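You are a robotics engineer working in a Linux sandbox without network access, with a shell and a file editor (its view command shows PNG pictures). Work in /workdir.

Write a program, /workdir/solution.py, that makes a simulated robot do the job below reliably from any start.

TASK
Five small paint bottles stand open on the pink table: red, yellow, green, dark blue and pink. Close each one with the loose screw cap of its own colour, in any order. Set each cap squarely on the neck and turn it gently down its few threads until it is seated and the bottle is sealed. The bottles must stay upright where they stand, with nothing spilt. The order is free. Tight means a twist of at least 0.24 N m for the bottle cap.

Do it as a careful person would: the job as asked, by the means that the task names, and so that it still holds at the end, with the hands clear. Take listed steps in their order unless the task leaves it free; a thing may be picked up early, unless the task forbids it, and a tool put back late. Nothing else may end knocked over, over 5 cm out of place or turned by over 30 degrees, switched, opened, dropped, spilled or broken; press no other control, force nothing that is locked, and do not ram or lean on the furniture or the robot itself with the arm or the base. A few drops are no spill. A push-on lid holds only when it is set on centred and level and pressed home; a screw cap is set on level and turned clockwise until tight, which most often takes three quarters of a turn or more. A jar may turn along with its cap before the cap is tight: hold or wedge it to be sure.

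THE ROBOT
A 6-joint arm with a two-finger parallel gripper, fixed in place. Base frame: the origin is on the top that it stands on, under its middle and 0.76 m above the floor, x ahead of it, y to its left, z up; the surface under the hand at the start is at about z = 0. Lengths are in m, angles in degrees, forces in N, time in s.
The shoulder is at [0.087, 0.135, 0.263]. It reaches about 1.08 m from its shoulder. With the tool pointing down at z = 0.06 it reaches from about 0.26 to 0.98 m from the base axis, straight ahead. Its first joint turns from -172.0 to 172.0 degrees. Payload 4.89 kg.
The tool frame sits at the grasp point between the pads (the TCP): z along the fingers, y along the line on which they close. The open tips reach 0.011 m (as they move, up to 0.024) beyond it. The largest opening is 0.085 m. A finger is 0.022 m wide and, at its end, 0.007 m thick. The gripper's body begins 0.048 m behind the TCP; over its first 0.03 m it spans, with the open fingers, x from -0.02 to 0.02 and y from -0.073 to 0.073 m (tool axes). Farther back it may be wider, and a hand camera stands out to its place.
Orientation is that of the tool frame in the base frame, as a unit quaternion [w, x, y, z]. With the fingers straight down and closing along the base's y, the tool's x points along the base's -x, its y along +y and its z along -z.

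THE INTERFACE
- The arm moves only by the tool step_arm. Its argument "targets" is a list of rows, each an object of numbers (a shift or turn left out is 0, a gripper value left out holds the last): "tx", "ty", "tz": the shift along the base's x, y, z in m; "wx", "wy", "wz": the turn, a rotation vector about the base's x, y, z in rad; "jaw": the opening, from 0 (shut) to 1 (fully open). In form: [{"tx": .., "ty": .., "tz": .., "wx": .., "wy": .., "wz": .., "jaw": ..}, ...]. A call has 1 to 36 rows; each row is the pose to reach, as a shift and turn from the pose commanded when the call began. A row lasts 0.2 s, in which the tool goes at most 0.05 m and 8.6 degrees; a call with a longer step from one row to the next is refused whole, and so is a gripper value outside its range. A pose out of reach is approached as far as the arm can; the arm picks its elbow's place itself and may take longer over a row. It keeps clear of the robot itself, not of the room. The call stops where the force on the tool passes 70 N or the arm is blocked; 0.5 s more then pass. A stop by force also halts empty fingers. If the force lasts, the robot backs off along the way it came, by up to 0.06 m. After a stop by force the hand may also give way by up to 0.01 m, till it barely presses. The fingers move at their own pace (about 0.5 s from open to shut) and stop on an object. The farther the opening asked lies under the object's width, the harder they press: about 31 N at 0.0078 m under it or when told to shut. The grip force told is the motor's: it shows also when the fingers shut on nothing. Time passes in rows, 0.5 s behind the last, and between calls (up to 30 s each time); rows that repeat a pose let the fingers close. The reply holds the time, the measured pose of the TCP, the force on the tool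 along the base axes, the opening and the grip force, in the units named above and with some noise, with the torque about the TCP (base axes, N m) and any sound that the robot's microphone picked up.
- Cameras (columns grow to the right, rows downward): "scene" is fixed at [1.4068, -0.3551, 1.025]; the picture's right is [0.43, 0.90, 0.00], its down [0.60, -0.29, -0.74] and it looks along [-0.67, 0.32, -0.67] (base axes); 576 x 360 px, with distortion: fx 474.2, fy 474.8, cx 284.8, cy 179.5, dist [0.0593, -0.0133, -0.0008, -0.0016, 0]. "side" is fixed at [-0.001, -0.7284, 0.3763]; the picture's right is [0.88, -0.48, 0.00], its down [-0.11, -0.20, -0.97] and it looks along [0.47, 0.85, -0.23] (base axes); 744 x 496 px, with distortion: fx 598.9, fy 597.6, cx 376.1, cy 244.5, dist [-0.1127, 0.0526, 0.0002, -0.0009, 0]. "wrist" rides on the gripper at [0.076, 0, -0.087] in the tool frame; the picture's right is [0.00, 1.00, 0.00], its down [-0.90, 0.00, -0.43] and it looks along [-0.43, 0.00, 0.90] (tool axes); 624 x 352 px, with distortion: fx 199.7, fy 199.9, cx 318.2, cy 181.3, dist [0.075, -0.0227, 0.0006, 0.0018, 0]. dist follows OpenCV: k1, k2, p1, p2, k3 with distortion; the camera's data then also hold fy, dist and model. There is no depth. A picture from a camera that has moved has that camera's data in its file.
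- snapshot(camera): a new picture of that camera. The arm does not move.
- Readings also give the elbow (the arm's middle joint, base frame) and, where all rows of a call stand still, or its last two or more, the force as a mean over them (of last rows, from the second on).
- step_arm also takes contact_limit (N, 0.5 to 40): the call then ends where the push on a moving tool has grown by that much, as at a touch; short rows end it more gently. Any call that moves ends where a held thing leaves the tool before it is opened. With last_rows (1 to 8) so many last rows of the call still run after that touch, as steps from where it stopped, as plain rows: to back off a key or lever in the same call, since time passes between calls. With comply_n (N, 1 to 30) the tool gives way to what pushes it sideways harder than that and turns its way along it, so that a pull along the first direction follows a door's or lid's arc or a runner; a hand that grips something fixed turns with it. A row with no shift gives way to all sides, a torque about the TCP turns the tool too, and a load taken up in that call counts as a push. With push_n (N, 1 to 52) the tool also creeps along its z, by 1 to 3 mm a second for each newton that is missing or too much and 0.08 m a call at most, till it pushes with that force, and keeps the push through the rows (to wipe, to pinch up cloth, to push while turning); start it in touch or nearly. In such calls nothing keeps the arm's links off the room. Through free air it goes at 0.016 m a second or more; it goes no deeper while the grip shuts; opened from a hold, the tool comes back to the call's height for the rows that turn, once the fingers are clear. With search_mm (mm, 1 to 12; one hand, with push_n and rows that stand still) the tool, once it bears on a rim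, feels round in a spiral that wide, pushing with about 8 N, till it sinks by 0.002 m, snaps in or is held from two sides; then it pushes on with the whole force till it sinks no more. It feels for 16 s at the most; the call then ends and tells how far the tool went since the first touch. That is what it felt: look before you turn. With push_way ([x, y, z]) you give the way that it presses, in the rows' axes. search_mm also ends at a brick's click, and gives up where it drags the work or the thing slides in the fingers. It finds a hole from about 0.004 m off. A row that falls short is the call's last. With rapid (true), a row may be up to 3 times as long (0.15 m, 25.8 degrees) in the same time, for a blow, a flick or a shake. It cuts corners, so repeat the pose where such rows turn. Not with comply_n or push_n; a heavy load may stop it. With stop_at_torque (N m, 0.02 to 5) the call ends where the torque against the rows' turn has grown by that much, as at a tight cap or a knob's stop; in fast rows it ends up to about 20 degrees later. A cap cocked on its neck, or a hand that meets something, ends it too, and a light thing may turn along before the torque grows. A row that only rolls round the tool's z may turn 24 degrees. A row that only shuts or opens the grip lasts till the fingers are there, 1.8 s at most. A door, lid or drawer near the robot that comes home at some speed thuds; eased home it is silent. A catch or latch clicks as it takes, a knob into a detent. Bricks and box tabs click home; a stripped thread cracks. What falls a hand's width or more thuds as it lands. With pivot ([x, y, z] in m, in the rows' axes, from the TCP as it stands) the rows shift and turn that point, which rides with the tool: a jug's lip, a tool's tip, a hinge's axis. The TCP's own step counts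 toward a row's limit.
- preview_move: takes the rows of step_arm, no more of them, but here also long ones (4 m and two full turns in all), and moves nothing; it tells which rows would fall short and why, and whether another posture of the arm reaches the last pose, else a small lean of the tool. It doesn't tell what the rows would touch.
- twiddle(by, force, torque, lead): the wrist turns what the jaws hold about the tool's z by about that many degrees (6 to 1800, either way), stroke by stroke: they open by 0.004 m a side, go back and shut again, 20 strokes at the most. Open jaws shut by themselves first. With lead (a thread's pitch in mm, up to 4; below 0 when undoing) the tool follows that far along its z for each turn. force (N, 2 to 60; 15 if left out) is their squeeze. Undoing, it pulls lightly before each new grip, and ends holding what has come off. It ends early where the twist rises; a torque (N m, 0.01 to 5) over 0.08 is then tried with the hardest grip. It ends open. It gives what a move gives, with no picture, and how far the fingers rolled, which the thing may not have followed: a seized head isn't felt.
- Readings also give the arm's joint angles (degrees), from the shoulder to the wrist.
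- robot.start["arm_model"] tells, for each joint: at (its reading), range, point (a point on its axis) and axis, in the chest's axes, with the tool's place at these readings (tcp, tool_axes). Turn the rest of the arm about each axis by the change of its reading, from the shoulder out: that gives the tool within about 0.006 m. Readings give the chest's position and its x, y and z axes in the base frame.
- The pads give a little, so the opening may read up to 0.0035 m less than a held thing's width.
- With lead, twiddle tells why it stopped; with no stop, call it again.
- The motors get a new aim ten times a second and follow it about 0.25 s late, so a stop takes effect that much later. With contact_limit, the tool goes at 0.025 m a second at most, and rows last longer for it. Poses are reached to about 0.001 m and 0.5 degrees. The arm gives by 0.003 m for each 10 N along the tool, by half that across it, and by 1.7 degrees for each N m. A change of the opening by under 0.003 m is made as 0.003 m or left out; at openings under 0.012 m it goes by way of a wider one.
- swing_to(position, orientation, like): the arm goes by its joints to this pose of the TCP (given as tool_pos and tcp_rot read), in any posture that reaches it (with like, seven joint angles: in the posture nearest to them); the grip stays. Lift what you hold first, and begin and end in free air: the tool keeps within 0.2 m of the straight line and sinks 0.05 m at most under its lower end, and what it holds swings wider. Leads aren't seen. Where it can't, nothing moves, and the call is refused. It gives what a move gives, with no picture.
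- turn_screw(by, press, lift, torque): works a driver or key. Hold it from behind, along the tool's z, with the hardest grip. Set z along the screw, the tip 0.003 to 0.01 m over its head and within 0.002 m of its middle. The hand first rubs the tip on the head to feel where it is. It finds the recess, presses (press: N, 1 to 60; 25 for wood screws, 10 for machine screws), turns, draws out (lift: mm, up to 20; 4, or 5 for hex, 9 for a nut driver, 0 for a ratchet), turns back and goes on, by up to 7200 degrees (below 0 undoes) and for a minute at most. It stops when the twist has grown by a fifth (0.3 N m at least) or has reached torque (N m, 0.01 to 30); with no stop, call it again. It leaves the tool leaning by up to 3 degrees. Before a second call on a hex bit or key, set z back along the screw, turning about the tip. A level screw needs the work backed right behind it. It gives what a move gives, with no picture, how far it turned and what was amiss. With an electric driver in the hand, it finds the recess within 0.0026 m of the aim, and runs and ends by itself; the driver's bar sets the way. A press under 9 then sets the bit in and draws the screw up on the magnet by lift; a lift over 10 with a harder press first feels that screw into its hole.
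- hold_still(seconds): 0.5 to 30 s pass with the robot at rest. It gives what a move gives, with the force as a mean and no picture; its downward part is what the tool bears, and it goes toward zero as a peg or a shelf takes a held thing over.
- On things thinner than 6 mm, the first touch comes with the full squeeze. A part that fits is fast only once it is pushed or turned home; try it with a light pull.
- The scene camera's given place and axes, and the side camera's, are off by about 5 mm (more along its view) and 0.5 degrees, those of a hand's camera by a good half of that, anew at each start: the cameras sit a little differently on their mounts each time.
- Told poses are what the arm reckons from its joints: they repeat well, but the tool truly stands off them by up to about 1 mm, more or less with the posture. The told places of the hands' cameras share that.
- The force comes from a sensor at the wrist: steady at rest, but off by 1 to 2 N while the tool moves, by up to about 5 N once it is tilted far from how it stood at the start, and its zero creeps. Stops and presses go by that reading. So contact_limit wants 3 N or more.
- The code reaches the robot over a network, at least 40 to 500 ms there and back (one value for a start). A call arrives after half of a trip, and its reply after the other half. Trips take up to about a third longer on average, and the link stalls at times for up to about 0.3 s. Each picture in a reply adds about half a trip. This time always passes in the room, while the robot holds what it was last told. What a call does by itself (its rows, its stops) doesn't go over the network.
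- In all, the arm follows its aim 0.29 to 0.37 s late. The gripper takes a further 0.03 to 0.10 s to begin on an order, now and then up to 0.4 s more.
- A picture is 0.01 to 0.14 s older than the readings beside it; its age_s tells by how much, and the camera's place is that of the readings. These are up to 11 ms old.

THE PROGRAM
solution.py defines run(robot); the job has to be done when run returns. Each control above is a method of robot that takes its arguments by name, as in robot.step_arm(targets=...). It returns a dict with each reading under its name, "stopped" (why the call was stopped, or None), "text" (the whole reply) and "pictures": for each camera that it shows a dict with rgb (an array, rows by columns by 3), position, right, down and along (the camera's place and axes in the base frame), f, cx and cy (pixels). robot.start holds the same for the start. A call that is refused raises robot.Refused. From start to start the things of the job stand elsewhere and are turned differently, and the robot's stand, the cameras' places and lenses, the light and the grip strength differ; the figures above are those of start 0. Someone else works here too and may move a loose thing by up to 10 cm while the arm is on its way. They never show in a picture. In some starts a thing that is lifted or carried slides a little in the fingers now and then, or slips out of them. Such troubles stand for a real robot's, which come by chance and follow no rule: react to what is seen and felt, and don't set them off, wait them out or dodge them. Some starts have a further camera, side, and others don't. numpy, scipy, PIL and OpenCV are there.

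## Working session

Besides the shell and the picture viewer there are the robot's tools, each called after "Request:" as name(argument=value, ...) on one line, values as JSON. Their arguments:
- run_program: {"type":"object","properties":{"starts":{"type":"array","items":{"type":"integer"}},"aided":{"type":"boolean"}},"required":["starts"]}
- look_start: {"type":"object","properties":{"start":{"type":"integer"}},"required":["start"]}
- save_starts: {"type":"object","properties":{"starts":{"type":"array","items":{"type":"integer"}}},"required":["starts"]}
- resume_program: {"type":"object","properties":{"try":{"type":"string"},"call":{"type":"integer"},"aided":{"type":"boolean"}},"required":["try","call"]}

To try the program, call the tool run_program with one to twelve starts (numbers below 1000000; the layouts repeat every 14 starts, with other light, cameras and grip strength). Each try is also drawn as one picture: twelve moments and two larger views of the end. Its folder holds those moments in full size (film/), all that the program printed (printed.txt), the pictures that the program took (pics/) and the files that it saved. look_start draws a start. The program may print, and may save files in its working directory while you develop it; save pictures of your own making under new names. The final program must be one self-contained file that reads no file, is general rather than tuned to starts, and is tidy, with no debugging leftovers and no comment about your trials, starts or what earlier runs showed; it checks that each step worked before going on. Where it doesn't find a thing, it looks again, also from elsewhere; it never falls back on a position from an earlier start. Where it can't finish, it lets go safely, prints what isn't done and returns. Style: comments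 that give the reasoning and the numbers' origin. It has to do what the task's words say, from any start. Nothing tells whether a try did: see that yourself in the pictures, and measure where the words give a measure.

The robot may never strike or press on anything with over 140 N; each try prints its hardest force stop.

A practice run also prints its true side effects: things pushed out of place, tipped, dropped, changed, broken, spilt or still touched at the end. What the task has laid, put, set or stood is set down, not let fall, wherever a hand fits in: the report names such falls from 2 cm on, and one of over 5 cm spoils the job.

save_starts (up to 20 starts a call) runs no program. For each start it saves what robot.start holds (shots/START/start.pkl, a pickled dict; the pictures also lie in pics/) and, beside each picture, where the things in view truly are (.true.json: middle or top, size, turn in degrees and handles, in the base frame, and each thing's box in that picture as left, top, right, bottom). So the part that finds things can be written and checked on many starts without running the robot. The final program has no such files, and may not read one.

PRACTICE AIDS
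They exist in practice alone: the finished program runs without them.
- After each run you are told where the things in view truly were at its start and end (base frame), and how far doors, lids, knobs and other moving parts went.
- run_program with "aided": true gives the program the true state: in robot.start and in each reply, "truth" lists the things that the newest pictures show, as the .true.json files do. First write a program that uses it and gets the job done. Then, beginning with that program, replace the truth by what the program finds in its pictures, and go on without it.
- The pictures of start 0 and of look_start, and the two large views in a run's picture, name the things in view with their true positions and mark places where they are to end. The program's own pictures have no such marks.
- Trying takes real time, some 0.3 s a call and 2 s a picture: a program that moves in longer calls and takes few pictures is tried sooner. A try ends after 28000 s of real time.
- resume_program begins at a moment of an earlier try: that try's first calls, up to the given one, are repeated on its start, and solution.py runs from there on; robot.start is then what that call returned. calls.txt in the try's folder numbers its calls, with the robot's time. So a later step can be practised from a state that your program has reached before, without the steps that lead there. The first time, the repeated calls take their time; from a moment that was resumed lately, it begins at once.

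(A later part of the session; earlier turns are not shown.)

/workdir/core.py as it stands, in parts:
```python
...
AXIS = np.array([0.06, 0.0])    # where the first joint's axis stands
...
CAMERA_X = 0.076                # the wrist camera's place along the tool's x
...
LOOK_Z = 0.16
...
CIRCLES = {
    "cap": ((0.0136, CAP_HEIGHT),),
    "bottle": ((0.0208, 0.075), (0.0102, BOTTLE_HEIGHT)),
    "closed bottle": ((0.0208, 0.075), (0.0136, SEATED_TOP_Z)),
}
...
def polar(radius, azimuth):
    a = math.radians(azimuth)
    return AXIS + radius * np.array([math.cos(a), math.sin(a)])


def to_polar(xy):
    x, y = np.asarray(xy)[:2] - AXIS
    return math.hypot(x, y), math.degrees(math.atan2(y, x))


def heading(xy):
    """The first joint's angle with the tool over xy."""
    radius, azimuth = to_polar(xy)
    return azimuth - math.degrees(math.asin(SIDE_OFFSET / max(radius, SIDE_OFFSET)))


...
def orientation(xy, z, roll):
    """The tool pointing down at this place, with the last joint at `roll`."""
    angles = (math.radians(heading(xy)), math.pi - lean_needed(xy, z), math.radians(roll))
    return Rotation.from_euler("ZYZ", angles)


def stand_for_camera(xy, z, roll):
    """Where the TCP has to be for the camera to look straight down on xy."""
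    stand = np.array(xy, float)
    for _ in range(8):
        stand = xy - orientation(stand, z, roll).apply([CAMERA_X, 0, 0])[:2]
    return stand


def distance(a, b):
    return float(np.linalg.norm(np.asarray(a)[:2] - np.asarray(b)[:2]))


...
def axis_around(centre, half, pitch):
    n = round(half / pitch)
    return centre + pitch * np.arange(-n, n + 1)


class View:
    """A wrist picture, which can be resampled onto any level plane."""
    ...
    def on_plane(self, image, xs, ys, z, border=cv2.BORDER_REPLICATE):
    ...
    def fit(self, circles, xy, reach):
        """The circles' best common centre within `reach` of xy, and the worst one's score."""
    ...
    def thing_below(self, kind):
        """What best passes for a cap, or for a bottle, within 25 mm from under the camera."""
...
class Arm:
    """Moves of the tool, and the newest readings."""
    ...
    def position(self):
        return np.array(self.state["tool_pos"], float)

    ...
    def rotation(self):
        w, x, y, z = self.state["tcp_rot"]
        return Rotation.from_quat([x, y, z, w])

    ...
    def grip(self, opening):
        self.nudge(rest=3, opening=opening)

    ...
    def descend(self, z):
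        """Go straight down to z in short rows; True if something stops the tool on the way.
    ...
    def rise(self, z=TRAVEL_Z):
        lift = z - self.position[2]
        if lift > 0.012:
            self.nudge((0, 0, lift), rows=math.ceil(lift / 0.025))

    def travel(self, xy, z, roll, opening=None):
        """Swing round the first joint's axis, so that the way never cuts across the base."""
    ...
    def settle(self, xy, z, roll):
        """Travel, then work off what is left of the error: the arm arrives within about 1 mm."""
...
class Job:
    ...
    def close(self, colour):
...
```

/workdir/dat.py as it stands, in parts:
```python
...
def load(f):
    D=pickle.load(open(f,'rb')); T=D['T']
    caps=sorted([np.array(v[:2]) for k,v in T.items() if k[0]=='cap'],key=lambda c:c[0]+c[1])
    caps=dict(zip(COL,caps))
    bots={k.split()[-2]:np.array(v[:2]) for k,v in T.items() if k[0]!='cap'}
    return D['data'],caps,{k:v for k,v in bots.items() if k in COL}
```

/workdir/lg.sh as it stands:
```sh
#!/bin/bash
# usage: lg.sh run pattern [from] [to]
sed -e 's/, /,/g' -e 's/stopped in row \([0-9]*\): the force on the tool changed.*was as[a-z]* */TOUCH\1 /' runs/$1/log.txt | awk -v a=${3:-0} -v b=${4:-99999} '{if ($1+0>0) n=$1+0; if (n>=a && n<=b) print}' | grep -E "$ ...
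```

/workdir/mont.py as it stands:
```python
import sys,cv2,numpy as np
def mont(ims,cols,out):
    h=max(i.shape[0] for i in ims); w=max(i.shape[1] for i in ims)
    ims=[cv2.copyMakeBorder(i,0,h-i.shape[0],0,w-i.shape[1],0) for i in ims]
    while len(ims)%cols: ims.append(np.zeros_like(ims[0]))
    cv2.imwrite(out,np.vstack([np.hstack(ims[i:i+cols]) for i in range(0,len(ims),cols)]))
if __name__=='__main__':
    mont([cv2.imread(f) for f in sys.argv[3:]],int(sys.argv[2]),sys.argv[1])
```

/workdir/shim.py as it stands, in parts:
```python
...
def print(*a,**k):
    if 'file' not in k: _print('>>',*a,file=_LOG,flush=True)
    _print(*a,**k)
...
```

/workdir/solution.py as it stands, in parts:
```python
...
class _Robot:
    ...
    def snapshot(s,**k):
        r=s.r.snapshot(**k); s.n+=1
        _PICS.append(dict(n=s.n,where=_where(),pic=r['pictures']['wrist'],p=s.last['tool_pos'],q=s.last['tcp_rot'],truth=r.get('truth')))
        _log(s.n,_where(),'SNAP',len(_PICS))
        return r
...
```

```bash
cd /workdir && grep -E "below|height|>>|spot" runs/020_start78/log.txt | cut -c1-200 | head -30;  grep -E "below|height|>>|spot" runs/020_start68/log.txt | cut -c1-200 | head -50
```

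```text
   spot cap 21 dark blue 0.41 [ 0.375 -0.372]; green 0.39 [ 0.693 -0.054]; yellow 0.33 [ 0.585 -0.16 ]; red 0.32 [ 0.48  -0.266]; pink 0.24 [0.796 0.052]; pink 0.21 [0.558 0.572]; green 0.18 [0.364 0.
   spot bottle 21 red 0.34 [ 0.482 -0.054]; dark blue 0.32 [ 0.27  -0.429]; yellow 0.30 [ 0.388 -0.11 ]; pink 0.28 [0.864 0.294]; green 0.28 [ 0.544 -0.216]; dark blue 0.20 [0.297 0.33 ]; pink 0.19 [0
   below bottle dark blue [ 0.2681 -0.4276] 0.46
48 has_right_height/travel t 89.0 d[-4.4 -38.2 -0.3] [0.2748, -0.3921, 0.1601] lean -0.2 0.0 roll -159.8 F [-0.3, 0.5, -0.3] T [-0.09, -0.02, 0.01] w 0.0852 0.1  
49 has_right_height SNAP 23
   height bottle dark blue [ 0.2681 -0.4276] 0.46 True
   below bottle dark blue [ 0.269  -0.4278] 0.45
   below bottle dark blue [ 0.2675 -0.429 ] 0.46
   below cap dark blue [ 0.3737 -0.3725] 0.87
59 pick_cap/has_right_height/travel t 117.1 d[7.5 -40.1 0.1] [0.3728, -0.3369, 0.1596] lean -0.2 -0.0 roll -160.0 F [-0.5, 0.5, 0.3] T [-0.08, -0.05, 0.0] w 0.0852 0.1  
60 pick_cap/has_right_height SNAP 27
   height cap dark blue [ 0.3744 -0.3732] 0.87 True
   below cap dark blue [ 0.3749 -0.3721] 0.87
   below cap dark blue [ 0.3742 -0.3741] 0.87
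   below bottle dark blue [ 0.2678 -0.4274] 0.45
   below bottle red [ 0.4807 -0.0542] 0.72
71 pick_cap/bottles_near/has_right_height/travel t 147.3 d[31.7 -25.8 -0.5] [0.4567, -0.0289, 0.1594] lean 0.4 -0.0 roll -160.3 F [-0.6, 0.5, -0.2] T [-0.1, -0.07, 0.01] w 0.0852 0.0  
72 pick_cap/bottles_near/has_right_height SNAP 32
   height bottle red [ 0.4817 -0.0542] 0.72 True
   below bottle yellow [ 0.388  -0.1103] 0.50
75 pick_cap/bottles_near/has_right_height/travel t 151.9 d[24.5 -33.6 -0.6] [0.371, -0.0793, 0.1595] lean -0.2 -0.3 roll -160.0 F [-0.7, 0.4, -0.3] T [-0.08, -0.08, 0.0] w 0.0852 0.2  
76 pick_cap/bottles_near/has_right_height SNAP 34
   height bottle yellow [ 0.3889 -0.1106] 0.50 True
   below bottle green [ 0.5435 -0.2157] 0.44
79 pick_cap/bottles_near/has_right_height/travel t 156.8 d[23.5 -32.0 0.0] [0.5251, -0.1849, 0.1603] lean 0.0 0.0 roll -160.2 F [-0.8, 0.3, -0.3] T [-0.06, -0.1, -0.01] w 0.0852 0.0  
80 pick_cap/bottles_near/has_right_height SNAP 36
   height bottle green [ 0.5445 -0.216 ] 0.44 True
   below bottle pink [0.8624 0.2919] 0.62
83 pick_cap/bottles_near/has_right_height/travel t 164.2 d[38.1 -5.5 0.2] [0.8272, 0.2975, 0.1596] lean 0.4 0.1 roll -160.3 F [-1.2, 0.3, 0.1] T [-0.05, -0.17, 0.0] w 0.0852 0.0  
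84 pick_cap/bottles_near/has_right_height SNAP 38
   spot cap 21 dark blue 0.37 [ 0.41 -0.34]; green 0.36 [ 0.73  -0.022]; red 0.32 [ 0.516 -0.234]; yellow 0.30 [ 0.622 -0.129]; pink 0.26 [0.339 0.39 ]; pink 0.21 [0.834 0.082]; pink 0.20 [0.592 0.6  
   spot bottle 21 green 0.39 [0.526 0.213]; dark blue 0.31 [ 0.288 -0.372]; pink 0.30 [0.522 0.411]; yellow 0.27 [ 0.444 -0.252]; pink 0.27 [0.918 0.292]; red 0.27 [ 0.516 -0.122]; pink 0.19 [0.212 0.
   below bottle dark blue [ 0.2902 -0.3657] 0.40
   below bottle dark blue [ 0.29  -0.365] 0.38
50 has_right_height/travel t 85.2 d[0.5 -39.2 0.1] [0.2935, -0.3292, 0.1601] lean -0.2 0.3 roll -160.4 F [0.1, 0.5, 0.1] T [-0.09, 0.04, 0.0] w 0.0851 0.0  
51 has_right_height SNAP 24
   height bottle dark blue [ 0.29  -0.365] 0.38 True
   below bottle dark blue [ 0.291  -0.3675] 0.40
   below bottle dark blue [ 0.2855 -0.3652] 0.36
   below cap dark blue [ 0.413  -0.3349] 0.80
61 pick_cap/has_right_height/travel t 111.8 d[13.4 -35.3 -0.2] [0.4057, -0.3021, 0.1597] lean -0.2 0.1 roll -159.8 F [0.3, 1.0, 0.1] T [-0.15, 0.06, 0.02] w 0.0851 0.0  
62 pick_cap/has_right_height SNAP 28
   height cap dark blue [ 0.4123 -0.3378] 0.80 True
   below cap dark blue [ 0.4146 -0.3381] 0.82
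   below cap dark blue [ 0.4082 -0.3365] 0.82
   below bottle dark blue [ 0.2901 -0.365 ] 0.38
   below bottle red [ 0.5145 -0.1156] 0.38
73 pick_cap/bottles_near/has_right_height/travel t 139.8 d[27.8 -25.5 -0.2] [0.4926, -0.0912, 0.1603] lean 0.1 0.2 roll -160.2 F [0.1, 0.7, -0.2] T [-0.11, 0.02, 0.02] w 0.0851 0.0  
74 pick_cap/bottles_near/has_right_height SNAP 33
   height bottle red [ 0.5153 -0.1184] 0.38 True
   below bottle yellow [ 0.4453 -0.2455] 0.37
77 pick_cap/bottles_near/has_right_height/travel t 143.9 d[18.5 -33.2 0.1] [0.4331, -0.2147, 0.1596] lean -0.2 -0.0 roll -160.0 F [0.7, 0.6, 0.3] T [-0.09, 0.09, 0.01] w 0.0851 0.2  
78 pick_cap/bottles_near/has_right_height SNAP 35
   height bottle yellow [ 0.4451 -0.2485] 0.37 True
   below bottle green [0.5222 0.2179] 0.76
81 pick_cap/bottles_near/has_right_height/travel t 149.9 d[38.4 -0.9 -0.8] [0.4897, 0.2216, 0.1595] lean -0.0 -0.1 roll -160.0 F [0.2, 0.3, 0.2] T [-0.08, 0.02, 0.01] w 0.0851 0.0  
82 pick_cap/bottles_near/has_right_height SNAP 37
   height bottle green [0.5247 0.2162] 0.76 True
   below bottle pink [0.9134 0.2974] 0.49
85 pick_cap/bottles_near/has_right_height/travel t 155.4 d[38.0 -2.0 0.0] [0.8803, 0.3017, 0.1601] lean 0.2 -0.4 roll -160.0 F [0.3, 0.5, 0.2] T [-0.1, 0.03, 0.02] w 0.0851 0.1  
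86 pick_cap/bottles_near/has_right_height SNAP 39
   height bottle pink [0.9158 0.2958] 0.49 True
   below cap dark blue [ 0.4145 -0.3358] 0.81
   below bottle dark blue [ 0.2902 -0.3653] 0.39
   below closed bottle dark blue [ 0.2909 -0.363 ] 0.37
   below closed bottle dark blue [ 0.2893 -0.3618] 0.37
>> The dark blue bottle is closed and tight.
   below bottle red [ 0.5143 -0.1154] 0.37
   below cap red [ 0.518  -0.2284] 0.68
159 pick_cap/has_right_height/travel t 293.3 d[23.9 -31.3 -0.5] [0.5009, -0.1998, 0.1596] lean 0.2 -0.1 roll -159.9 F [0.2, 0.2, 0.2] T [-0.07, 0.04, 0.02] w 0.0 26.8  
160 pick_cap/has_right_height SNAP 46
   height cap red [ 0.5178 -0.2317] 0.68 True
   below bottle red [ 0.5142 -0.1152] 0.36
   below bottle yellow [ 0.4457 -0.2461] 0.39
   below cap red [ 0.5139 -0.2306] 0.71
   below bottle red [ 0.5142 -0.1153] 0.38
>> Setback at the red bottle: the cap did not slip over the neck.
   below bottle yellow [ 0.4457 -0.2461] 0.38
   below cap yellow [ 0.6225 -0.1224] 0.76
335 pick_cap/has_right_height/travel t 603.4 d[30.7 -23.3 -0.2] [0.5977, -0.1004, 0.1598] lean -0.2 -0.2 roll -160.1 F [0.6, 1.1, 0.0] T [-0.21, 0.09, 0.01] w 0.0504 0.0  
```

```bash
cd /workdir && cat > /tmp/v1.py <<'E'
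import sys,pickle,numpy as np,cv2
sys.path.insert(0,'/workdir')
from core import *
from mont import mont
run=sys.argv[1]; truth=np.array(eval(sys.argv[2])); idx=eval(sys.argv[3]); kind=sys.argv[4] if len(sys.argv)>4 else 'bottle'
P=pickle.load(open('/workdir/runs/%s/pics.pkl'%run,'rb'))
ims=[]
for i in idx:
    v=View(P[i-1]['pic']); t=v.thing_below(kind)
    print(i,P[i-1]['where'],'eye-truth',np.round(1e3*(v.eye[:2]-truth),1),'fit-truth',np.round(1e3*(t.xy-truth),1),'%.2f'%t.score,'age',P[i-1]['pic'].get('age_s'),[ (np.round(1e3*(v.fit([c],t.xy,0.008)[0]-truth),1),round(v.fit([c],t.xy,0.008)[1],2)) for c in CIRCLES[kind]])
    z=CIRCLES[kind][-1][1]; p=0.00015
    xs,ys=(axis_around(c,0.03,p) for c in truth)
    im=np.clip(v.on_plane(v.rgb,xs,ys,z),0,255).astype(np.uint8)[...,::-1].copy()
    c=(t.xy-(xs[0],ys[0]))/p
    cv2.drawMarker(im,tuple(int(q) for q in c),(0,255,0),cv2.MARKER_CROSS,10)
    cv2.drawMarker(im,(200,200),(0,255,255),cv2.MARKER_TILTED_CROSS,10)
    for a in np.arange(0,360,15):
        q=c+CIRCLES[kind][-1][0]/p*np.array([np.cos(np.radians(a)),np.sin(np.radians(a))]); cv2.circle(im,tuple(int(w) for w in q),1,(0,255,0),-1)
    ims.append(im)
mont(ims,4,'/tmp/m.png')
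E
python3 /tmp/v1.py 020_start76 "(0.148,-0.354)" "[22,23,25,26]"
```

```text
22 measure eye-truth [0.  6.8] fit-truth [-2.3  2.8] 0.42 age 0.109 [(array([-2.2,  2.5]), 0.42), (array([-2.4,  3. ]), 0.79)]
23 measure eye-truth [-3.1  3.1] fit-truth [-2.2  2.3] 0.40 age 0.12 [(array([-2. ,  1.9]), 0.4), (array([-2.6,  2.4]), 0.8)]
25 calibrate eye-truth [-2.8  3.5] fit-truth [-1.6  4.7] 0.39 age 0.127 [(array([-1.1,  4.1]), 0.4), (array([-1.9,  4.8]), 0.79)]
26 calibrate eye-truth [18.9 30.5] fit-truth [3.1 5. ] 0.36 age 0.115 [(array([2.3, 1.7]), 0.54), (array([4.2, 5.3]), 0.67)]
```

View /tmp/m.png

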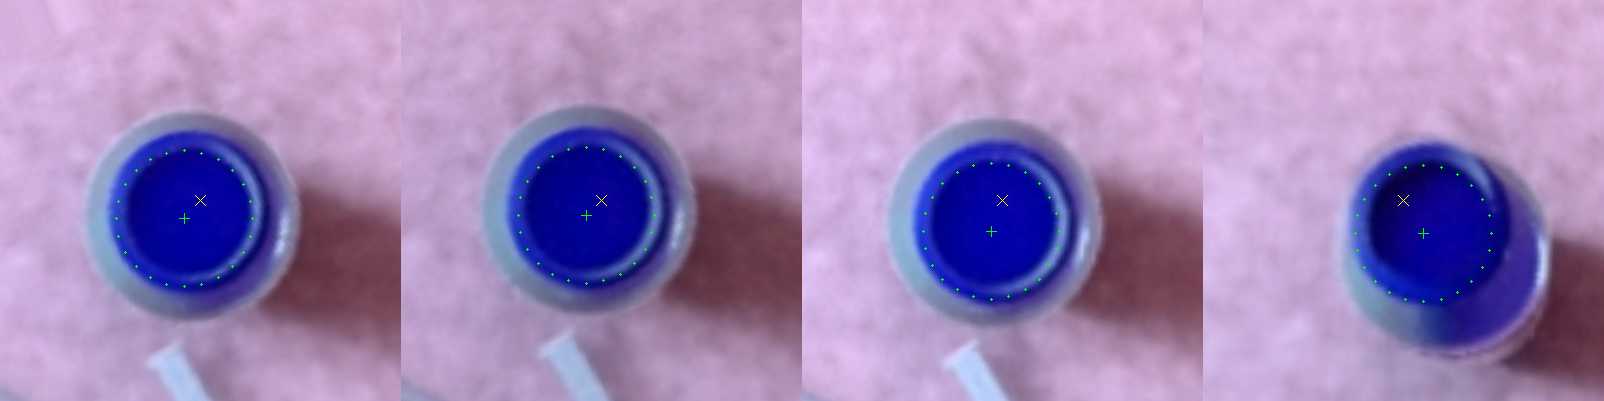

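```bash
cd /workdir && W=200 ./lg.sh 020_start76 '.' 46 68 | grep -v spot; python3 - <<'E'
import sys; sys.path.insert(0,'/workdir')
from core import *
xy=np.array([0.1458,-0.3517])
for roll in (-160,-90,90):
    s=stand_for_camera(xy,LOOK_Z,roll); print(roll,s,to_polar(s),heading(s), s+orientation(s,LOOK_Z,roll).apply([CAMERA_X,0,0])[:2])
E
```

```text
46 measure/travel t 76.4 d[-456.7 -98.4 -58.0] [0.1789,-0.2783,0.161] lean 0.3 0.0 roll -160.0 F [0.9,0.5,-0.1] T [-0.07,0.11,0.0] w 0.0851 0.0  
47 measure SNAP 22
   below bottle dark blue [ 0.1457 -0.3512] 0.42
48 measure/travel t 77.8 d[-2.7 -3.3 -1.0] [0.1757,-0.2818,0.1599] lean 0.3 0.0 roll -160.6 F [0.4,0.8,-0.7] T [-0.1,0.05,0.0] w 0.0851 0.1  
49 measure SNAP 23
   below bottle dark blue [ 0.1458 -0.3517] 0.40
50 has_right_height/travel t 79.4 d[-12.9 -38.1 0.1] [0.1629,-0.3199,0.1599] lean -0.5 -0.3 roll -159.5 F [0.3,0.8,-1.1] T [-0.11,0.04,0.0] w 0.0851 0.0  
51 has_right_height SNAP 24
   aside 8.5 0.64
   height bottle dark blue [ 0.1458 -0.3517] 0.40 True
52 calibrate/travel t 82.7 d[58.6 -25.9 0.1] [0.2218,-0.3458,0.1598] lean 0.2 0.0 roll -89.9 F [-0.1,0.6,-1.6] T [-0.09,-0.02,-0.01] w 0.0851 0.2  
53 calibrate SNAP 25
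   below bottle dark blue [ 0.1464 -0.3493] 0.39
54 calibrate/travel t 88.1 d[-100.6 7.8 0.1] [0.1206,-0.3378,0.1598] lean -0.2 -0.1 roll 28.9 F [0.5,0.7,-0.4] T [-0.11,0.06,-0.02] w 0.0851 0.0  
55 calibrate/travel t 90.4 d[-46.0 14.4 0.1] [0.0908,-0.3289,0.1606] lean 0.0 0.0 roll 68.3 F [0.2,0.4,-0.1] T [-0.05,0.01,-0.02] w 0.0851 0.0  
56 calibrate SNAP 26
   below bottle dark blue [ 0.1511 -0.349 ] 0.36
57 pick_cap/measure/travel t 95.7 d[131.5 -11.4 -0.3] [0.2222,-0.3403,0.1596] lean -0.2 0.1 roll -44.6 F [0.8,0.6,-0.9] T [-0.11,0.08,-0.02] w 0.0851 0.1  
58 pick_cap/measure/travel t 100.8 d[140.7 44.0 -0.3] [0.3628,-0.297,0.1591] lean -0.3 -0.2 roll -158.0 F [0.5,0.3,-0.1] T [-0.07,0.06,-0.02] w 0.0851 0.1  
59 pick_cap/measure/travel t 102.0 d[2.1 1.1 -0.0] [0.3646,-0.2955,0.1592] lean -0.2 -0.1 roll -159.8 F [-0.1,0.6,-0.8] T [-0.1,-0.02,-0.01] w 0.0851 0.1  
60 pick_cap/measure SNAP 27
   below cap dark blue [ 0.3728 -0.3754] 0.84
61 pick_cap/has_right_height/travel t 103.4 d[5.6 -41.6 0.8] [0.3702,-0.3373,0.1603] lean 0.5 0.2 roll -160.5 F [0.7,0.8,0.1] T [-0.12,0.1,0.0] w 0.0851 0.1  
62 pick_cap/has_right_height SNAP 28
   aside 1.4 0.85
   height cap dark blue [ 0.3725 -0.373 ] 0.84 True
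63 pick_cap/calibrate/travel t 106.7 d[66.0 5.8 -0.3] [0.4363,-0.3309,0.1601] lean -0.1 0.3 roll -89.6 F [0.3,0.7,0.0] T [-0.12,0.01,-0.01] w 0.0851 0.1  
64 pick_cap/calibrate SNAP 29
   below cap dark blue [ 0.3724 -0.373 ] 0.85
65 pick_cap/calibrate/travel t 112.0 d[-90.1 -45.9 -0.1] [0.3466,-0.3773,0.1597] lean 0.2 0.3 roll 28.8 F [0.6,1.2,0.3] T [-0.17,0.07,-0.01] w 0.0851 0.0  
66 pick_cap/calibrate/travel t 115.3 d[-47.4 -15.1 -0.0] [0.299,-0.3922,0.1597] lean -0.0 0.3 roll 89.9 F [0.7,1.0,-0.7] T [-0.15,0.1,-0.01] w 0.0851 0.0  
67 pick_cap/calibrate SNAP 30
   below cap dark blue [ 0.3769 -0.375 ] 0.85
68 pick_cap/bottles_near/measure/travel t 120.6 d[82.7 114.3 0.1] [0.3819,-0.2778,0.1598] lean 0.0 0.0 roll -20.4 F [0.0,-0.3,-0.1] T [0.05,0.0,-0.01] w 0.0851 0.1  
-160 [ 0.17628501 -0.28208201] (0.3051105792889522, -67.59666746653035) -93.64856209688874 [ 0.14579947 -0.35169977]
-90 [ 0.22156669 -0.34574952] (0.3816366465631937, -64.95359585281726) -85.50938889222708 [ 0.1458 -0.3517]
90 [ 0.07520886 -0.32354168] (0.32389895029159943, -87.30865454370925) -111.74671421231879 [ 0.1458 -0.3517]
```

```bash
cd /workdir && cat > /tmp/e1.py <<'E'
import sys,pickle,numpy as np,glob,re
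sys.path.insert(0,'/workdir')
from core import *
np.set_printoptions(precision=1,suppress=True,linewidth=200,sign='+',floatmode='fixed')
for d in sorted(glob.glob('/workdir/runs/018*')):
    P=pickle.load(open(d+'/pics.pkl','rb')); R={}; cal=[]
    for p in P:
        if not p['truth'] or 'survey' in p['where'] or 'has_right' in p['where']: continue
        v=View(p['pic']); w,x,y,z=p['q']; A=Rotation.from_quat([x,y,z,w]).as_matrix()[:2,:2]
        ts=[t for t in p['truth'] if 'bottle' in t['name'] and distance(t['centre'],v.eye)<0.04]
        if len(ts)!=1: continue
        t=ts[0]; kind='cap' if 'cap' in t['name'] else 'bottle'
        th=v.thing_below(kind); e=1e3*(th.xy-t['centre'][:2])
        if 'calibrate' in p['where']: cal.append((kind,e,A,distance(t['centre'],v.eye)))
        elif distance(t['centre'],v.eye)<0.009:
            radial=(polar(1,to_polar(th.xy)[1])-AXIS)
            if kind=='bottle': R.setdefault((kind,th.colour,round(to_polar(th.xy)[0],1),int(round(to_polar(th.xy)[1],-1))),[]).append(A.T@e)
    print(d[-7:],'cal',*['%s rot %s fix %s off %.0f'%(a[0],b[2].T@(b[1]-a[1])/2,(a[1]+b[1])/2,1e3*b[3]) for a,b in zip(cal[::2],cal[1::2])])
    print('   ',*['%s r%.1f a%d %s;'%(k[1][:4],k[2],k[3],np.mean(v,axis=0)) for k,v in R.items()])
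E
python3 /tmp/e1.py
```

```text
start55 cal bottle rot [-1.5 +0.0] fix [-0.6 -0.0] off 1 cap rot [-1.4 +0.3] fix [-0.4 -0.4] off 2
    dark r0.5 a-70 [-1.1 +0.7]; red r0.4 a-40 [-1.2 +0.5]; yell r0.5 a-10 [-1.4 +0.8]; gree r0.8 a10 [-2.4 +0.8]; pink r0.9 a10 [-2.3 +1.1];
start56 cal bottle rot [-3.7 -0.2] fix [+1.2 +1.5] off 4 cap rot [-3.8 -1.1] fix [+1.7 -0.0] off 5
    dark r0.3 a-30 [-3.1 -2.9]; red r0.5 a0 [-1.9 -1.8]; yell r0.6 a0 [-2.4 -2.1]; gree r0.6 a-10 [-2.6 -2.0]; pink r0.8 a10 [-1.7 -1.7]; gree r0.6 a-20 [-2.5 -1.8];
start57 cal bottle rot [-0.7 -0.4] fix [+1.3 +0.2] off 3 cap rot [-0.9 -0.5] fix [+0.4 +0.8] off 3
    dark r0.4 a-60 [-1.5 -1.8]; red r0.3 a-40 [-1.3 -0.7]; yell r0.4 a-10 [-0.3 -1.2]; gree r0.4 a0 [-0.6 -1.2]; pink r0.9 a10 [+0.5 -0.5];
start58 cal bottle rot [-1.0 -0.6] fix [-0.0 -0.6] off 1 cap rot [-1.1 -0.9] fix [+0.2 +0.8] off 2
    dark r0.5 a-20 [-0.3 -0.0]; red r0.5 a-30 [-0.5 +0.5]; yell r0.6 a-30 [-0.9 -0.6]; gree r0.6 a20 [-1.7 -1.1]; pink r0.7 a0 [-2.0 -0.6];
start59 cal bottle rot [+0.1 -1.7] fix [+1.2 -0.3] off 5 cap rot [+0.7 -1.7] fix [+0.9 -0.3] off 2
    dark r0.5 a-70 [+0.2 -2.9]; red r0.4 a-20 [+1.2 -2.7]; yell r0.5 a-10 [+1.9 -1.3]; gree r0.6 a-20 [+1.1 -1.5]; pink r0.6 a10 [+1.6 -1.5];
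start60 cal bottle rot [+0.6 +1.5] fix [-1.2 +2.3] off 5 cap rot [+1.0 +1.7] fix [-1.4 +0.9] off 2
    dark r0.5 a-80 [-1.8 +3.7]; red r0.3 a-30 [-1.4 +2.6]; yell r0.5 a-10 [-1.9 +1.9]; gree r0.5 a-20 [-2.3 +2.7]; pink r0.6 a10 [-1.0 +2.1];
start61 cal bottle rot [+2.4 +1.5] fix [+1.0 +0.5] off 2 cap rot [+2.3 +2.0] fix [+1.2 +0.2] off 3
    dark r0.3 a-20 [+1.4 +0.9]; red r0.3 a-50 [+0.9 +1.3]; yell r0.5 a-10 [+2.2 +0.3]; gree r0.4 a-10 [+2.4 +1.3]; pink r0.8 a10 [+2.4 +1.3];
start62 cal bottle rot [-1.4 -0.6] fix [-0.6 -0.3] off 2 cap rot [-1.4 -0.9] fix [+0.4 -0.2] off 2
    red r0.4 a-30 [-0.9 -0.2]; gree r0.7 a0 [-1.5 +0.3]; pink r0.5 a10 [-1.2 -0.7]; yell r0.4 a-20 [-0.6 -1.2]; dark r0.4 a-80 [-1.2 -1.4];
start63 cal bottle rot [-1.8 -1.7] fix [+1.8 +1.0] off 6 cap rot [-1.7 -2.3] fix [+1.0 +1.1] off 3
    dark r0.4 a-70 [-2.3 -3.4]; red r0.4 a0 [-0.6 -3.2]; yell r0.6 a10 [-0.6 -3.0]; gree r0.6 a20 [-0.3 -2.9]; pink r0.6 a-10 [-0.3 -2.6];
start64 cal bottle rot [+4.3 -3.1] fix [+0.6 +0.1] off 4 cap rot [+4.6 -3.6] fix [+0.8 +1.1] off 1
    dark r0.5 a-60 [+3.6 -2.4]; red r0.4 a-10 [+4.1 -2.1]; yell r0.4 a-20 [+3.7 -2.1]; gree r0.5 a-20 [+4.2 -2.2]; pink r0.9 a20 [+4.0 -2.6];
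start65 cal bottle rot [+3.2 -0.7] fix [+1.4 +0.9] off 2 cap rot [+3.3 -1.0] fix [+1.1 +1.7] off 3
    dark r0.5 a-70 [+1.4 -1.4]; red r0.4 a-60 [+1.2 -0.6]; yell r0.4 a-20 [+2.0 -2.0]; gree r0.7 a0 [+1.9 -1.4]; pink r0.6 a10 [+2.4 -1.5];
start66 cal bottle rot [+2.4 -0.6] fix [+1.1 -0.6] off 3 cap rot [+2.6 -1.6] fix [+1.7 +0.3] off 3
    dark r0.5 a-60 [+2.7 -1.2]; red r0.4 a-20 [+2.6 -1.5]; gree r0.5 a-10 [+2.4 -1.0]; pink r0.9 a10 [+3.3 -0.7]; yell r0.4 a-40 [+2.7 -1.5];
```

```bash
cd /workdir && cat > /tmp/e2.py <<'E'
import re,glob,sys,numpy as np
sys.path.insert(0,'/workdir')
from core import *
np.set_printoptions(precision=1,suppress=True,linewidth=200,sign='+',floatmode='fixed')
for f in sorted(glob.glob('/workdir/runs/018*/log.txt')):
    print(f.split('/')[-2][-7:],end=' '); E=[]; out=[]; taps=[]
    for l in open(f):
        m=re.match(r'(\d+) (\S*) t (\S+) d\[(.*?)\] (\[.*?\]).*roll (\S+) F (\[.*?\]) T (\[.*?\]) w (\S+) (\S+)(.*)',l)
        if not m: continue
        w=m[2]; p=np.array(eval(m[5]))
        b=re.findall(r'bot (\[.*?\]) (-?\d+)/(\d+)',l); c=re.findall(r'cap (\[.*?\]) (-?\d+)/(\d+)',l)
        if w.startswith('set_on') and c and b:
            A=orientation(p[:2],0.14,-160).as_matrix()[:2,:2]
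            E.append(1e3*A.T@(np.array(eval(c[0][0]))[:2]-p[:2])); bb=np.array(eval(b[0][0]))[:2]
            if w=='set_on/descend': taps.append((p[:2],bb))
        elif E and not w.startswith('set_on'):
            centred=taps[0][0]+A@[0.005,0]
            out.append('c-tcp%s moved%s land%s |'%(np.mean(E,axis=0),1e3*A.T@(taps[-1][1]-taps[0][1]),1e3*A.T@(taps[-1][0]-centred))); E=[]; taps=[]
    print(*out)
E
python3 /tmp/e2.py
```

```text
start55 c-tcp[-0.5 +0.1] moved[+0.2 +1.0] land[-0.6 +0.2] | c-tcp[-0.4 -0.1] moved[-0.1 +1.0] land[-0.5 -0.4] | c-tcp[-0.3 +0.2] moved[+1.2 +0.7] land[+0.8 -0.9] | c-tcp[+1.6 -0.1] moved[+0.9 -0.3] land[-0.1 -0.5] | c-tcp[+0.5 -0.2] moved[-0.7 +0.7] land[-0.6 -0.4] |
start56 c-tcp[-0.5 +0.3] moved[+1.2 -0.7] land[+1.7 +1.4] | c-tcp[-0.8 +0.2] moved[+1.4 +0.1] land[+0.8 +1.6] | c-tcp[+0.5 +0.2] moved[-0.8 +0.6] land[-1.4 +2.7] | c-tcp[-1.6 +0.1] moved[+0.0 +0.0] land[+0.3 +1.6] | c-tcp[-0.3 +0.3] moved[+0.9 -0.3] land[-0.1 +1.0] |
start57 c-tcp[+0.8 -0.4] moved[-0.2 -1.0] land[-0.5 +1.6] | c-tcp[+0.8 -0.5] moved[-1.0 -0.2] land[-0.5 +0.7] | c-tcp[+0.0 -0.3] moved[+0.8 +0.7] land[-0.3 +1.4] | c-tcp[-0.1 -0.4] moved[-0.8 +0.6] land[-0.3 +0.8] | c-tcp[-1.5 -0.8] moved[+0.0 +0.0] land[-0.8 +0.4] |
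start58 c-tcp[+0.7 +0.2] moved[+0.8 +0.6] land[-1.4 -0.1] | c-tcp[+0.3 +0.0] moved[+0.4 +1.3] land[-0.3 -0.4] | c-tcp[+0.8 +0.2] moved[+0.9 +0.5] land[-1.1 +0.6] | c-tcp[-0.0 +0.1] moved[+0.0 +0.0] land[+0.1 +0.9] | c-tcp[+0.5 -0.0] moved[-1.4 -0.4] land[-0.6 +0.2] |
start59 c-tcp[-0.9 -0.2] moved[-0.3 -1.0] land[+0.3 -0.2] | c-tcp[+0.1 -0.1] moved[+0.6 -0.8] land[-1.0 +0.3] | c-tcp[+0.4 -0.1] moved[+0.7 +0.7] land[-0.5 +0.6] | c-tcp[-1.1 -0.2] moved[-0.8 -0.6] land[-0.9 -0.2] | c-tcp[-1.3 -0.1] moved[-1.3 -0.5] land[-1.1 +0.7] |
start60 c-tcp[+1.4 -0.6] moved[-0.9 +0.5] land[-0.3 -1.8] | c-tcp[+1.6 -0.1] moved[-0.3 +0.9] land[+0.2 +0.2] | c-tcp[+1.4 -0.6] moved[-0.7 -0.7] land[-1.0 -0.0] | c-tcp[+2.4 -0.4] moved[+0.3 +1.4] land[-0.5 -0.3] | c-tcp[+1.8 -0.4] moved[+0.0 +0.0] land[-1.0 -0.7] |
start61 c-tcp[+1.1 +0.1] moved[-1.3 +0.5] land[-0.8 +1.1] | c-tcp[+0.5 +0.0] moved[-1.0 +0.1] land[+0.8 +0.0] | c-tcp[+0.4 -0.0] moved[+0.1 -1.4] land[+0.2 -0.9] | c-tcp[-0.4 -0.0] moved[-1.4 -0.0] land[+0.9 +0.2] | c-tcp[+1.0 +0.0] moved[+0.9 -0.4] land[-1.1 -0.4] |
start62 c-tcp[-0.6 +0.1] moved[+0.0 +0.0] land[+0.1 +0.1] | c-tcp[-1.5 +0.0] moved[-0.5 +0.9] land[+0.5 +0.3] | c-tcp[-1.5 -0.3] moved[-0.9 -0.4] land[-1.2 +0.1] | c-tcp[-0.7 -0.2] moved[+0.5 +0.9] land[-0.2 +0.0] | c-tcp[+0.1 -0.1] moved[+0.0 +0.0] land[-0.1 +0.2] |
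start63 c-tcp[+0.1 -0.1] moved[+0.9 -0.3] land[+1.4 +2.6] | c-tcp[-0.1 -0.1] moved[+0.0 +0.0] land[-0.8 +1.2] | c-tcp[+0.1 -0.2] moved[+0.0 +0.0] land[-1.7 +1.9] | c-tcp[-1.6 -0.2] moved[-0.3 -1.0] land[-0.2 +0.8] | c-tcp[-0.8 -0.0] moved[+0.0 +0.0] land[-1.1 +0.9] |
start64 c-tcp[-0.4 -0.4] moved[+0.2 +1.0] land[+1.6 +0.8] | c-tcp[+0.4 -0.4] moved[-0.7 +0.7] land[-1.8 +0.6] | c-tcp[-1.0 -0.2] moved[-0.5 +0.9] land[+0.8 +0.1] | c-tcp[-0.0 -0.6] moved[-0.9 -0.5] land[-0.6 -0.0] | c-tcp[+0.4 -0.3] moved[+0.2 +1.0] land[+0.5 +1.2] |
start65 c-tcp[-1.2 +0.1] moved[+0.0 +0.0] land[+1.3 +1.4] | c-tcp[+0.8 +0.2] moved[-1.0 +0.2] land[-0.1 +0.2] | c-tcp[+0.3 +0.0] moved[+0.5 -0.9] land[+0.3 +0.4] | c-tcp[+1.4 +0.1] moved[-0.8 +0.5] land[-0.9 +1.0] | c-tcp[-1.5 +0.3] moved[-1.3 -0.4] land[+0.6 +0.9] | c-tcp[-1.5 +0.2] moved[-0.3 -1.0] land[+2.5 -0.8] |
start66 c-tcp[-1.4 -0.0] moved[-2.0 +0.2] land[+0.5 +0.5] | c-tcp[-0.9 +0.2] moved[-1.4 +0.4] land[-1.3 +0.4] | c-tcp[-0.4 +0.1] moved[+0.0 +0.0] land[+0.8 -0.1] | c-tcp[-0.8 -0.0] moved[-1.4 +0.1] land[-0.2 +1.0] | c-tcp[-0.6 +0.2] moved[-0.3 -0.9] land[-0.5 +0.2] |
```

```bash
cd /workdir && cat core.py > solution.py && cat >> solution.py <<'E'

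import pickle
def run(robot):
    arm=Arm(robot); D=[]
    np.set_printoptions(precision=1,suppress=True,linewidth=200,sign='+',floatmode='fixed')
    def snap():
        r=robot.snapshot(camera='wrist'); return View(r['pictures']['wrist']),r['truth']
    arm.travel(polar(0.45,-55),0.45,-30)
    T=snap()[1]+robot.start['truth']
    B=[np.array(t['centre'][:2]) for t in T if 'dark blue watercolour' in t['name']][0]
    R=[np.array(t['centre'][:2]) for t in T if 'red watercolour' in t['name']][0]
    C=min([np.array(t['centre'][:2]) for t in T if t['name']=='bottle cap'],key=lambda c:c[1])
    out=open('out.txt','w')
    for name,kind,xy in (('blue','bottle',B),('red','bottle',R),('cap','cap',C)):
        for z in (0.16,0.24) if name=='blue' else (0.16,):
            for roll in range(-160,161,40):
                s=stand_for_camera(xy,z,roll); arm.travel(s,z,roll)
                v,_=snap(); t=v.thing_below(kind)
                D.append(dict(name=name,z=z,roll=arm.roll,e=t.xy-xy,A=arm.level_axes,xy=xy,pic=v.picture,p=arm.position,R=arm.rotation.as_matrix(),j=arm.state['joint angles']))
                print(name,z,roll,arm.roll,'short %.1f'%(1e3*distance(s,arm.position)),1e3*(t.xy-xy),'%.2f'%t.score,file=out)
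    arm.travel(C,0.16,-160,0.05); arm.descend(0.045); arm.settle(C,0.045,-160); arm.descend(0.025); arm.grip(0); arm.rise()
    for name,xy in (('blue',B),('red',R)):
        for roll in range(-160,161,40):
            arm.travel(xy,0.16,roll); _,T=snap()
            c=min([np.array(t['centre']) for t in T if t['name']=='bottle cap'],key=lambda c:distance(c,xy))
            D.append(dict(name='held '+name,z=0.16,roll=arm.roll,e=c[:2]-arm.position[:2],A=arm.level_axes,xy=xy,p=arm.position,R=arm.rotation.as_matrix()))
            print('held',name,roll,arm.roll,1e3*(c-arm.position),file=out)
    pickle.dump(D,open('D.pkl','wb')); out.close()
E
```

```text
(no output)
```

Request:
run_program(starts=[76,78,68], aided=true)

```text
start 76: the program ran to its end; ended at 221 s after 128 calls; force stops 0; side effects: navy bottle/cap is still touched; picture: runs/021_start76/film.png
truly, at the start (base frame, m): bottle of green watercolour middle [0.74, 0.004, 0.055], turned 128.0 degrees; bottle of red watercolour middle [0.462, -0.189, 0.055], turned -142.0 degrees; bottle of yellow watercolour middle [0.384, -0.144, 0.055], turned -118.0 degrees; bottle of dark blue watercolour middle [0.148, -0.354, 0.055], turned -73.0 degrees; bottle of pink watercolour middle [0.583, 0.057, 0.055], turned 110.0 degrees; bottle cap middle [0.375, -0.375, 0.008], turned 45.0 degrees; blue-hub syringe plunger middle [0.159, -0.288, 0.007], slid to 0.0306 (shut 0.0, open 0.053); blue-hub syringe middle [0.191, -0.235, 0.005], turned 149.0 degrees; bottle cap middle [0.481, -0.269, 0.008], turned 45.0 degrees; needle guard middle [0.094, -0.307, 0.003], turned 115.0 degrees; cocktail stick middle [0.121, -0.192, 0.001], turned 145.0 degrees; cocktail stick middle [0.096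, -0.177, 0.001], turned 152.0 degrees
truly, at the end (base frame, m): bottle of green watercolour middle [0.74, 0.004, 0.055], turned 128.0 degrees; bottle of red watercolour middle [0.462, -0.189, 0.055], turned -142.0 degrees; bottle of yellow watercolour middle [0.384, -0.144, 0.055], turned -118.0 degrees; bottle of dark blue watercolour middle [0.148, -0.354, 0.055], turned -73.0 degrees; bottle of pink watercolour middle [0.583, 0.057, 0.055], turned 110.0 degrees; bottle cap middle [0.461, -0.189, 0.15], turned 107.0 degrees; bottle cap middle [0.481, -0.269, 0.008], turned 45.0 degrees; bottle cap middle [0.587, -0.163, 0.008], turned 45.0 degrees; bottle cap middle [0.693, -0.057, 0.008], turned 45.0 degrees; innermost cup of the lying stack middle [0.225, -0.037, 0.03], turned -13.0 degrees; stacked paper cup middle [0.226, -0.032, 0.029], turned 175.0 degrees; stacked paper cup middle [0.227, -0.027, 0.028], turned 154.0 degrees; stacked paper cup middle [0.228, -0.021, 0.027], turned -20.0 degrees; scalloped card middle [0.37, 0.075, 0.001], turned 20.0 degrees; stacked paper cup middle [0.229, -0.016, 0.027], turned -5.0 degrees; blue-hub syringe middle [0.191, -0.235, 0.005], turned 149.0 degrees
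truly, parts that move: blue-hub syringe plunger slides from 0 (shut) to 53 (open) mm: 30.6 at the start, 30.6 to 30.6 on the way, 30.6 at the end; turntable plate turns from 0 (shut) to 360 (open) degrees: -0 at the start, -0 to -0 on the way, -0 at the end

start 78: the program ran to its end; ended at 262 s after 128 calls; force stops 0; side effects: navy bottle/cap is still touched; picture: runs/021_start78/film.png
truly, at the start (base frame, m): bottle of green watercolour middle [0.545, -0.219, 0.055], turned 104.0 degrees; bottle of red watercolour middle [0.482, -0.055, 0.055], turned -103.0 degrees; bottle of yellow watercolour middle [0.39, -0.113, 0.055], turned -177.0 degrees; bottle of dark blue watercolour middle [0.269, -0.431, 0.055], turned -147.0 degrees; bottle of pink watercolour middle [0.864, 0.291, 0.055], turned 58.0 degrees; cup of dark blue water middle [0.303, 0.348, 0.029], turned 139.0 degrees; bottle cap middle [0.276, 0.467, 0.106], turned 33.0 degrees; cup of yellow water middle [0.23, 0.293, 0.029], turned 92.0 degrees; spare paper cup middle [0.481, 0.375, 0.029], turned 65.0 degrees; cup of green water middle [0.361, 0.417, 0.029], turned -174.0 degrees; bottle cap middle [0.334, 0.515, 0.106], turned 41.0 degrees; scalloped card middle [0.37, 0.075, 0.001], turned 20.0 degrees; cup of red water middle [0.173, 0.223, 0.029], turned 45.0 degrees; bottle of violet watercolour middle [0.276, 0.467, 0.055], turned 33.0 degrees; cup of turquoise water middle [0.204, 0.387, 0.029], turned -33.0 degrees; cup of pink water middle [0.439, 0.46, 0.029], turned -127.0 degrees
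truly, at the end (base frame, m): bottle of green watercolour middle [0.545, -0.219, 0.055], turned 104.0 degrees; bottle of red watercolour middle [0.482, -0.055, 0.055], turned -103.0 degrees; bottle of yellow watercolour middle [0.39, -0.113, 0.055], turned -177.0 degrees; bottle of dark blue watercolour middle [0.269, -0.431, 0.055], turned -147.0 degrees; bottle of pink watercolour middle [0.864, 0.291, 0.055], turned 58.0 degrees; bottle cap middle [0.481, -0.055, 0.143], turned 125.0 degrees; bottle cap middle [0.587, -0.163, 0.008], turned 45.0 degrees; scalloped card middle [0.37, 0.075, 0.001], turned 20.0 degrees; bottle cap middle [0.693, -0.057, 0.008], turned 45.0 degrees; bottle cap middle [0.481, -0.269, 0.008], turned 45.0 degrees; innermost cup of the lying stack middle [0.225, -0.037, 0.03], turned -13.0 degrees; stacked paper cup middle [0.226, -0.032, 0.029], turned 175.0 degrees; stacked paper cup middle [0.227, -0.027, 0.028], turned 154.0 degrees; stacked paper cup middle [0.228, -0.021, 0.027], turned -20.0 degrees; stacked paper cup middle [0.229, -0.016, 0.027], turned -5.0 degrees; stacked paper cup middle [0.23, -0.01, 0.026], turned -159.0 degrees
truly, parts that move: blue-hub syringe plunger slides from 0 (shut) to 53 (open) mm: 30.6 at the start, 30.6 to 30.6 on the way, 30.6 at the end; green-hub syringe plunger slides from 0 (shut) to 53 (open) mm: -0 at the start, -0 to -0 on the way, -0 at the end

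start 68: the program ran to its end; ended at 243 s after 128 calls; force stops 0; side effects: red bottle/cap is still touched; picture: runs/021_start68/film.png
truly, at the start (base frame, m): bottle of green watercolour middle [0.524, 0.214, 0.055], turned -30.0 degrees; bottle of red watercolour middle [0.514, -0.121, 0.055], turned 125.0 degrees; bottle of yellow watercolour middle [0.443, -0.25, 0.055], turned -65.0 degrees; bottle of dark blue watercolour middle [0.287, -0.371, 0.055], turned -21.0 degrees; bottle of pink watercolour middle [0.915, 0.294, 0.055], turned -10.0 degrees; innermost cup of the lying stack middle [0.26, -0.002, 0.03], turned -13.0 degrees; stacked paper cup middle [0.261, 0.003, 0.029], turned 175.0 degrees; stacked paper cup middle [0.262, 0.009, 0.028], turned 154.0 degrees; bottle cap middle [0.516, -0.233, 0.008], turned 45.0 degrees; stacked paper cup middle [0.263, 0.014, 0.027], turned -20.0 degrees; stacked paper cup middle [0.264, 0.02, 0.027], turned -5.0 degrees; stacked paper cup middle [0.265, 0.025, 0.026], turned -159.0 degrees; stacked paper cup middle [0.266, 0.03, 0.025], turned 169.0 degrees; bottle cap middle [0.622, -0.127, 0.008], turned 45.0 degrees; scalloped card middle [0.405, 0.111, 0.001], turned 20.0 degrees; blue-hub syringe middle [0.227, -0.199, 0.005], turned 149.0 degrees
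truly, at the end (base frame, m): bottle of green watercolour middle [0.524, 0.214, 0.055], turned -30.0 degrees; bottle of red watercolour middle [0.514, -0.121, 0.055], turned 125.0 degrees; bottle of yellow watercolour middle [0.443, -0.25, 0.055], turned -65.0 degrees; bottle of dark blue watercolour middle [0.287, -0.371, 0.055], turned -21.0 degrees; bottle of pink watercolour middle [0.915, 0.294, 0.055], turned -10.0 degrees; bottle cap middle [0.515, -0.122, 0.15], turned 91.0 degrees; bottle cap middle [0.622, -0.127, 0.008], turned 45.0 degrees; bottle cap middle [0.728, -0.021, 0.008], turned 45.0 degrees; bottle cap middle [0.41, -0.339, 0.008], turned 45.0 degrees; scalloped card middle [0.405, 0.111, 0.001], turned 20.0 degrees; innermost cup of the lying stack middle [0.26, -0.002, 0.03], turned -13.0 degrees; stacked paper cup middle [0.261, 0.003, 0.029], turned 175.0 degrees; stacked paper cup middle [0.262, 0.009, 0.028], turned 154.0 degrees; stacked paper cup middle [0.263, 0.014, 0.027], turned -20.0 degrees; stacked paper cup middle [0.264, 0.02, 0.027], turned -5.0 degrees; stacked paper cup middle [0.265, 0.025, 0.026], turned -159.0 degrees
truly, parts that move: blue-hub syringe plunger slides from 0 (shut) to 53 (open) mm: 30.6 at the start, 30.6 to 30.6 on the way, 30.6 at the end
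```

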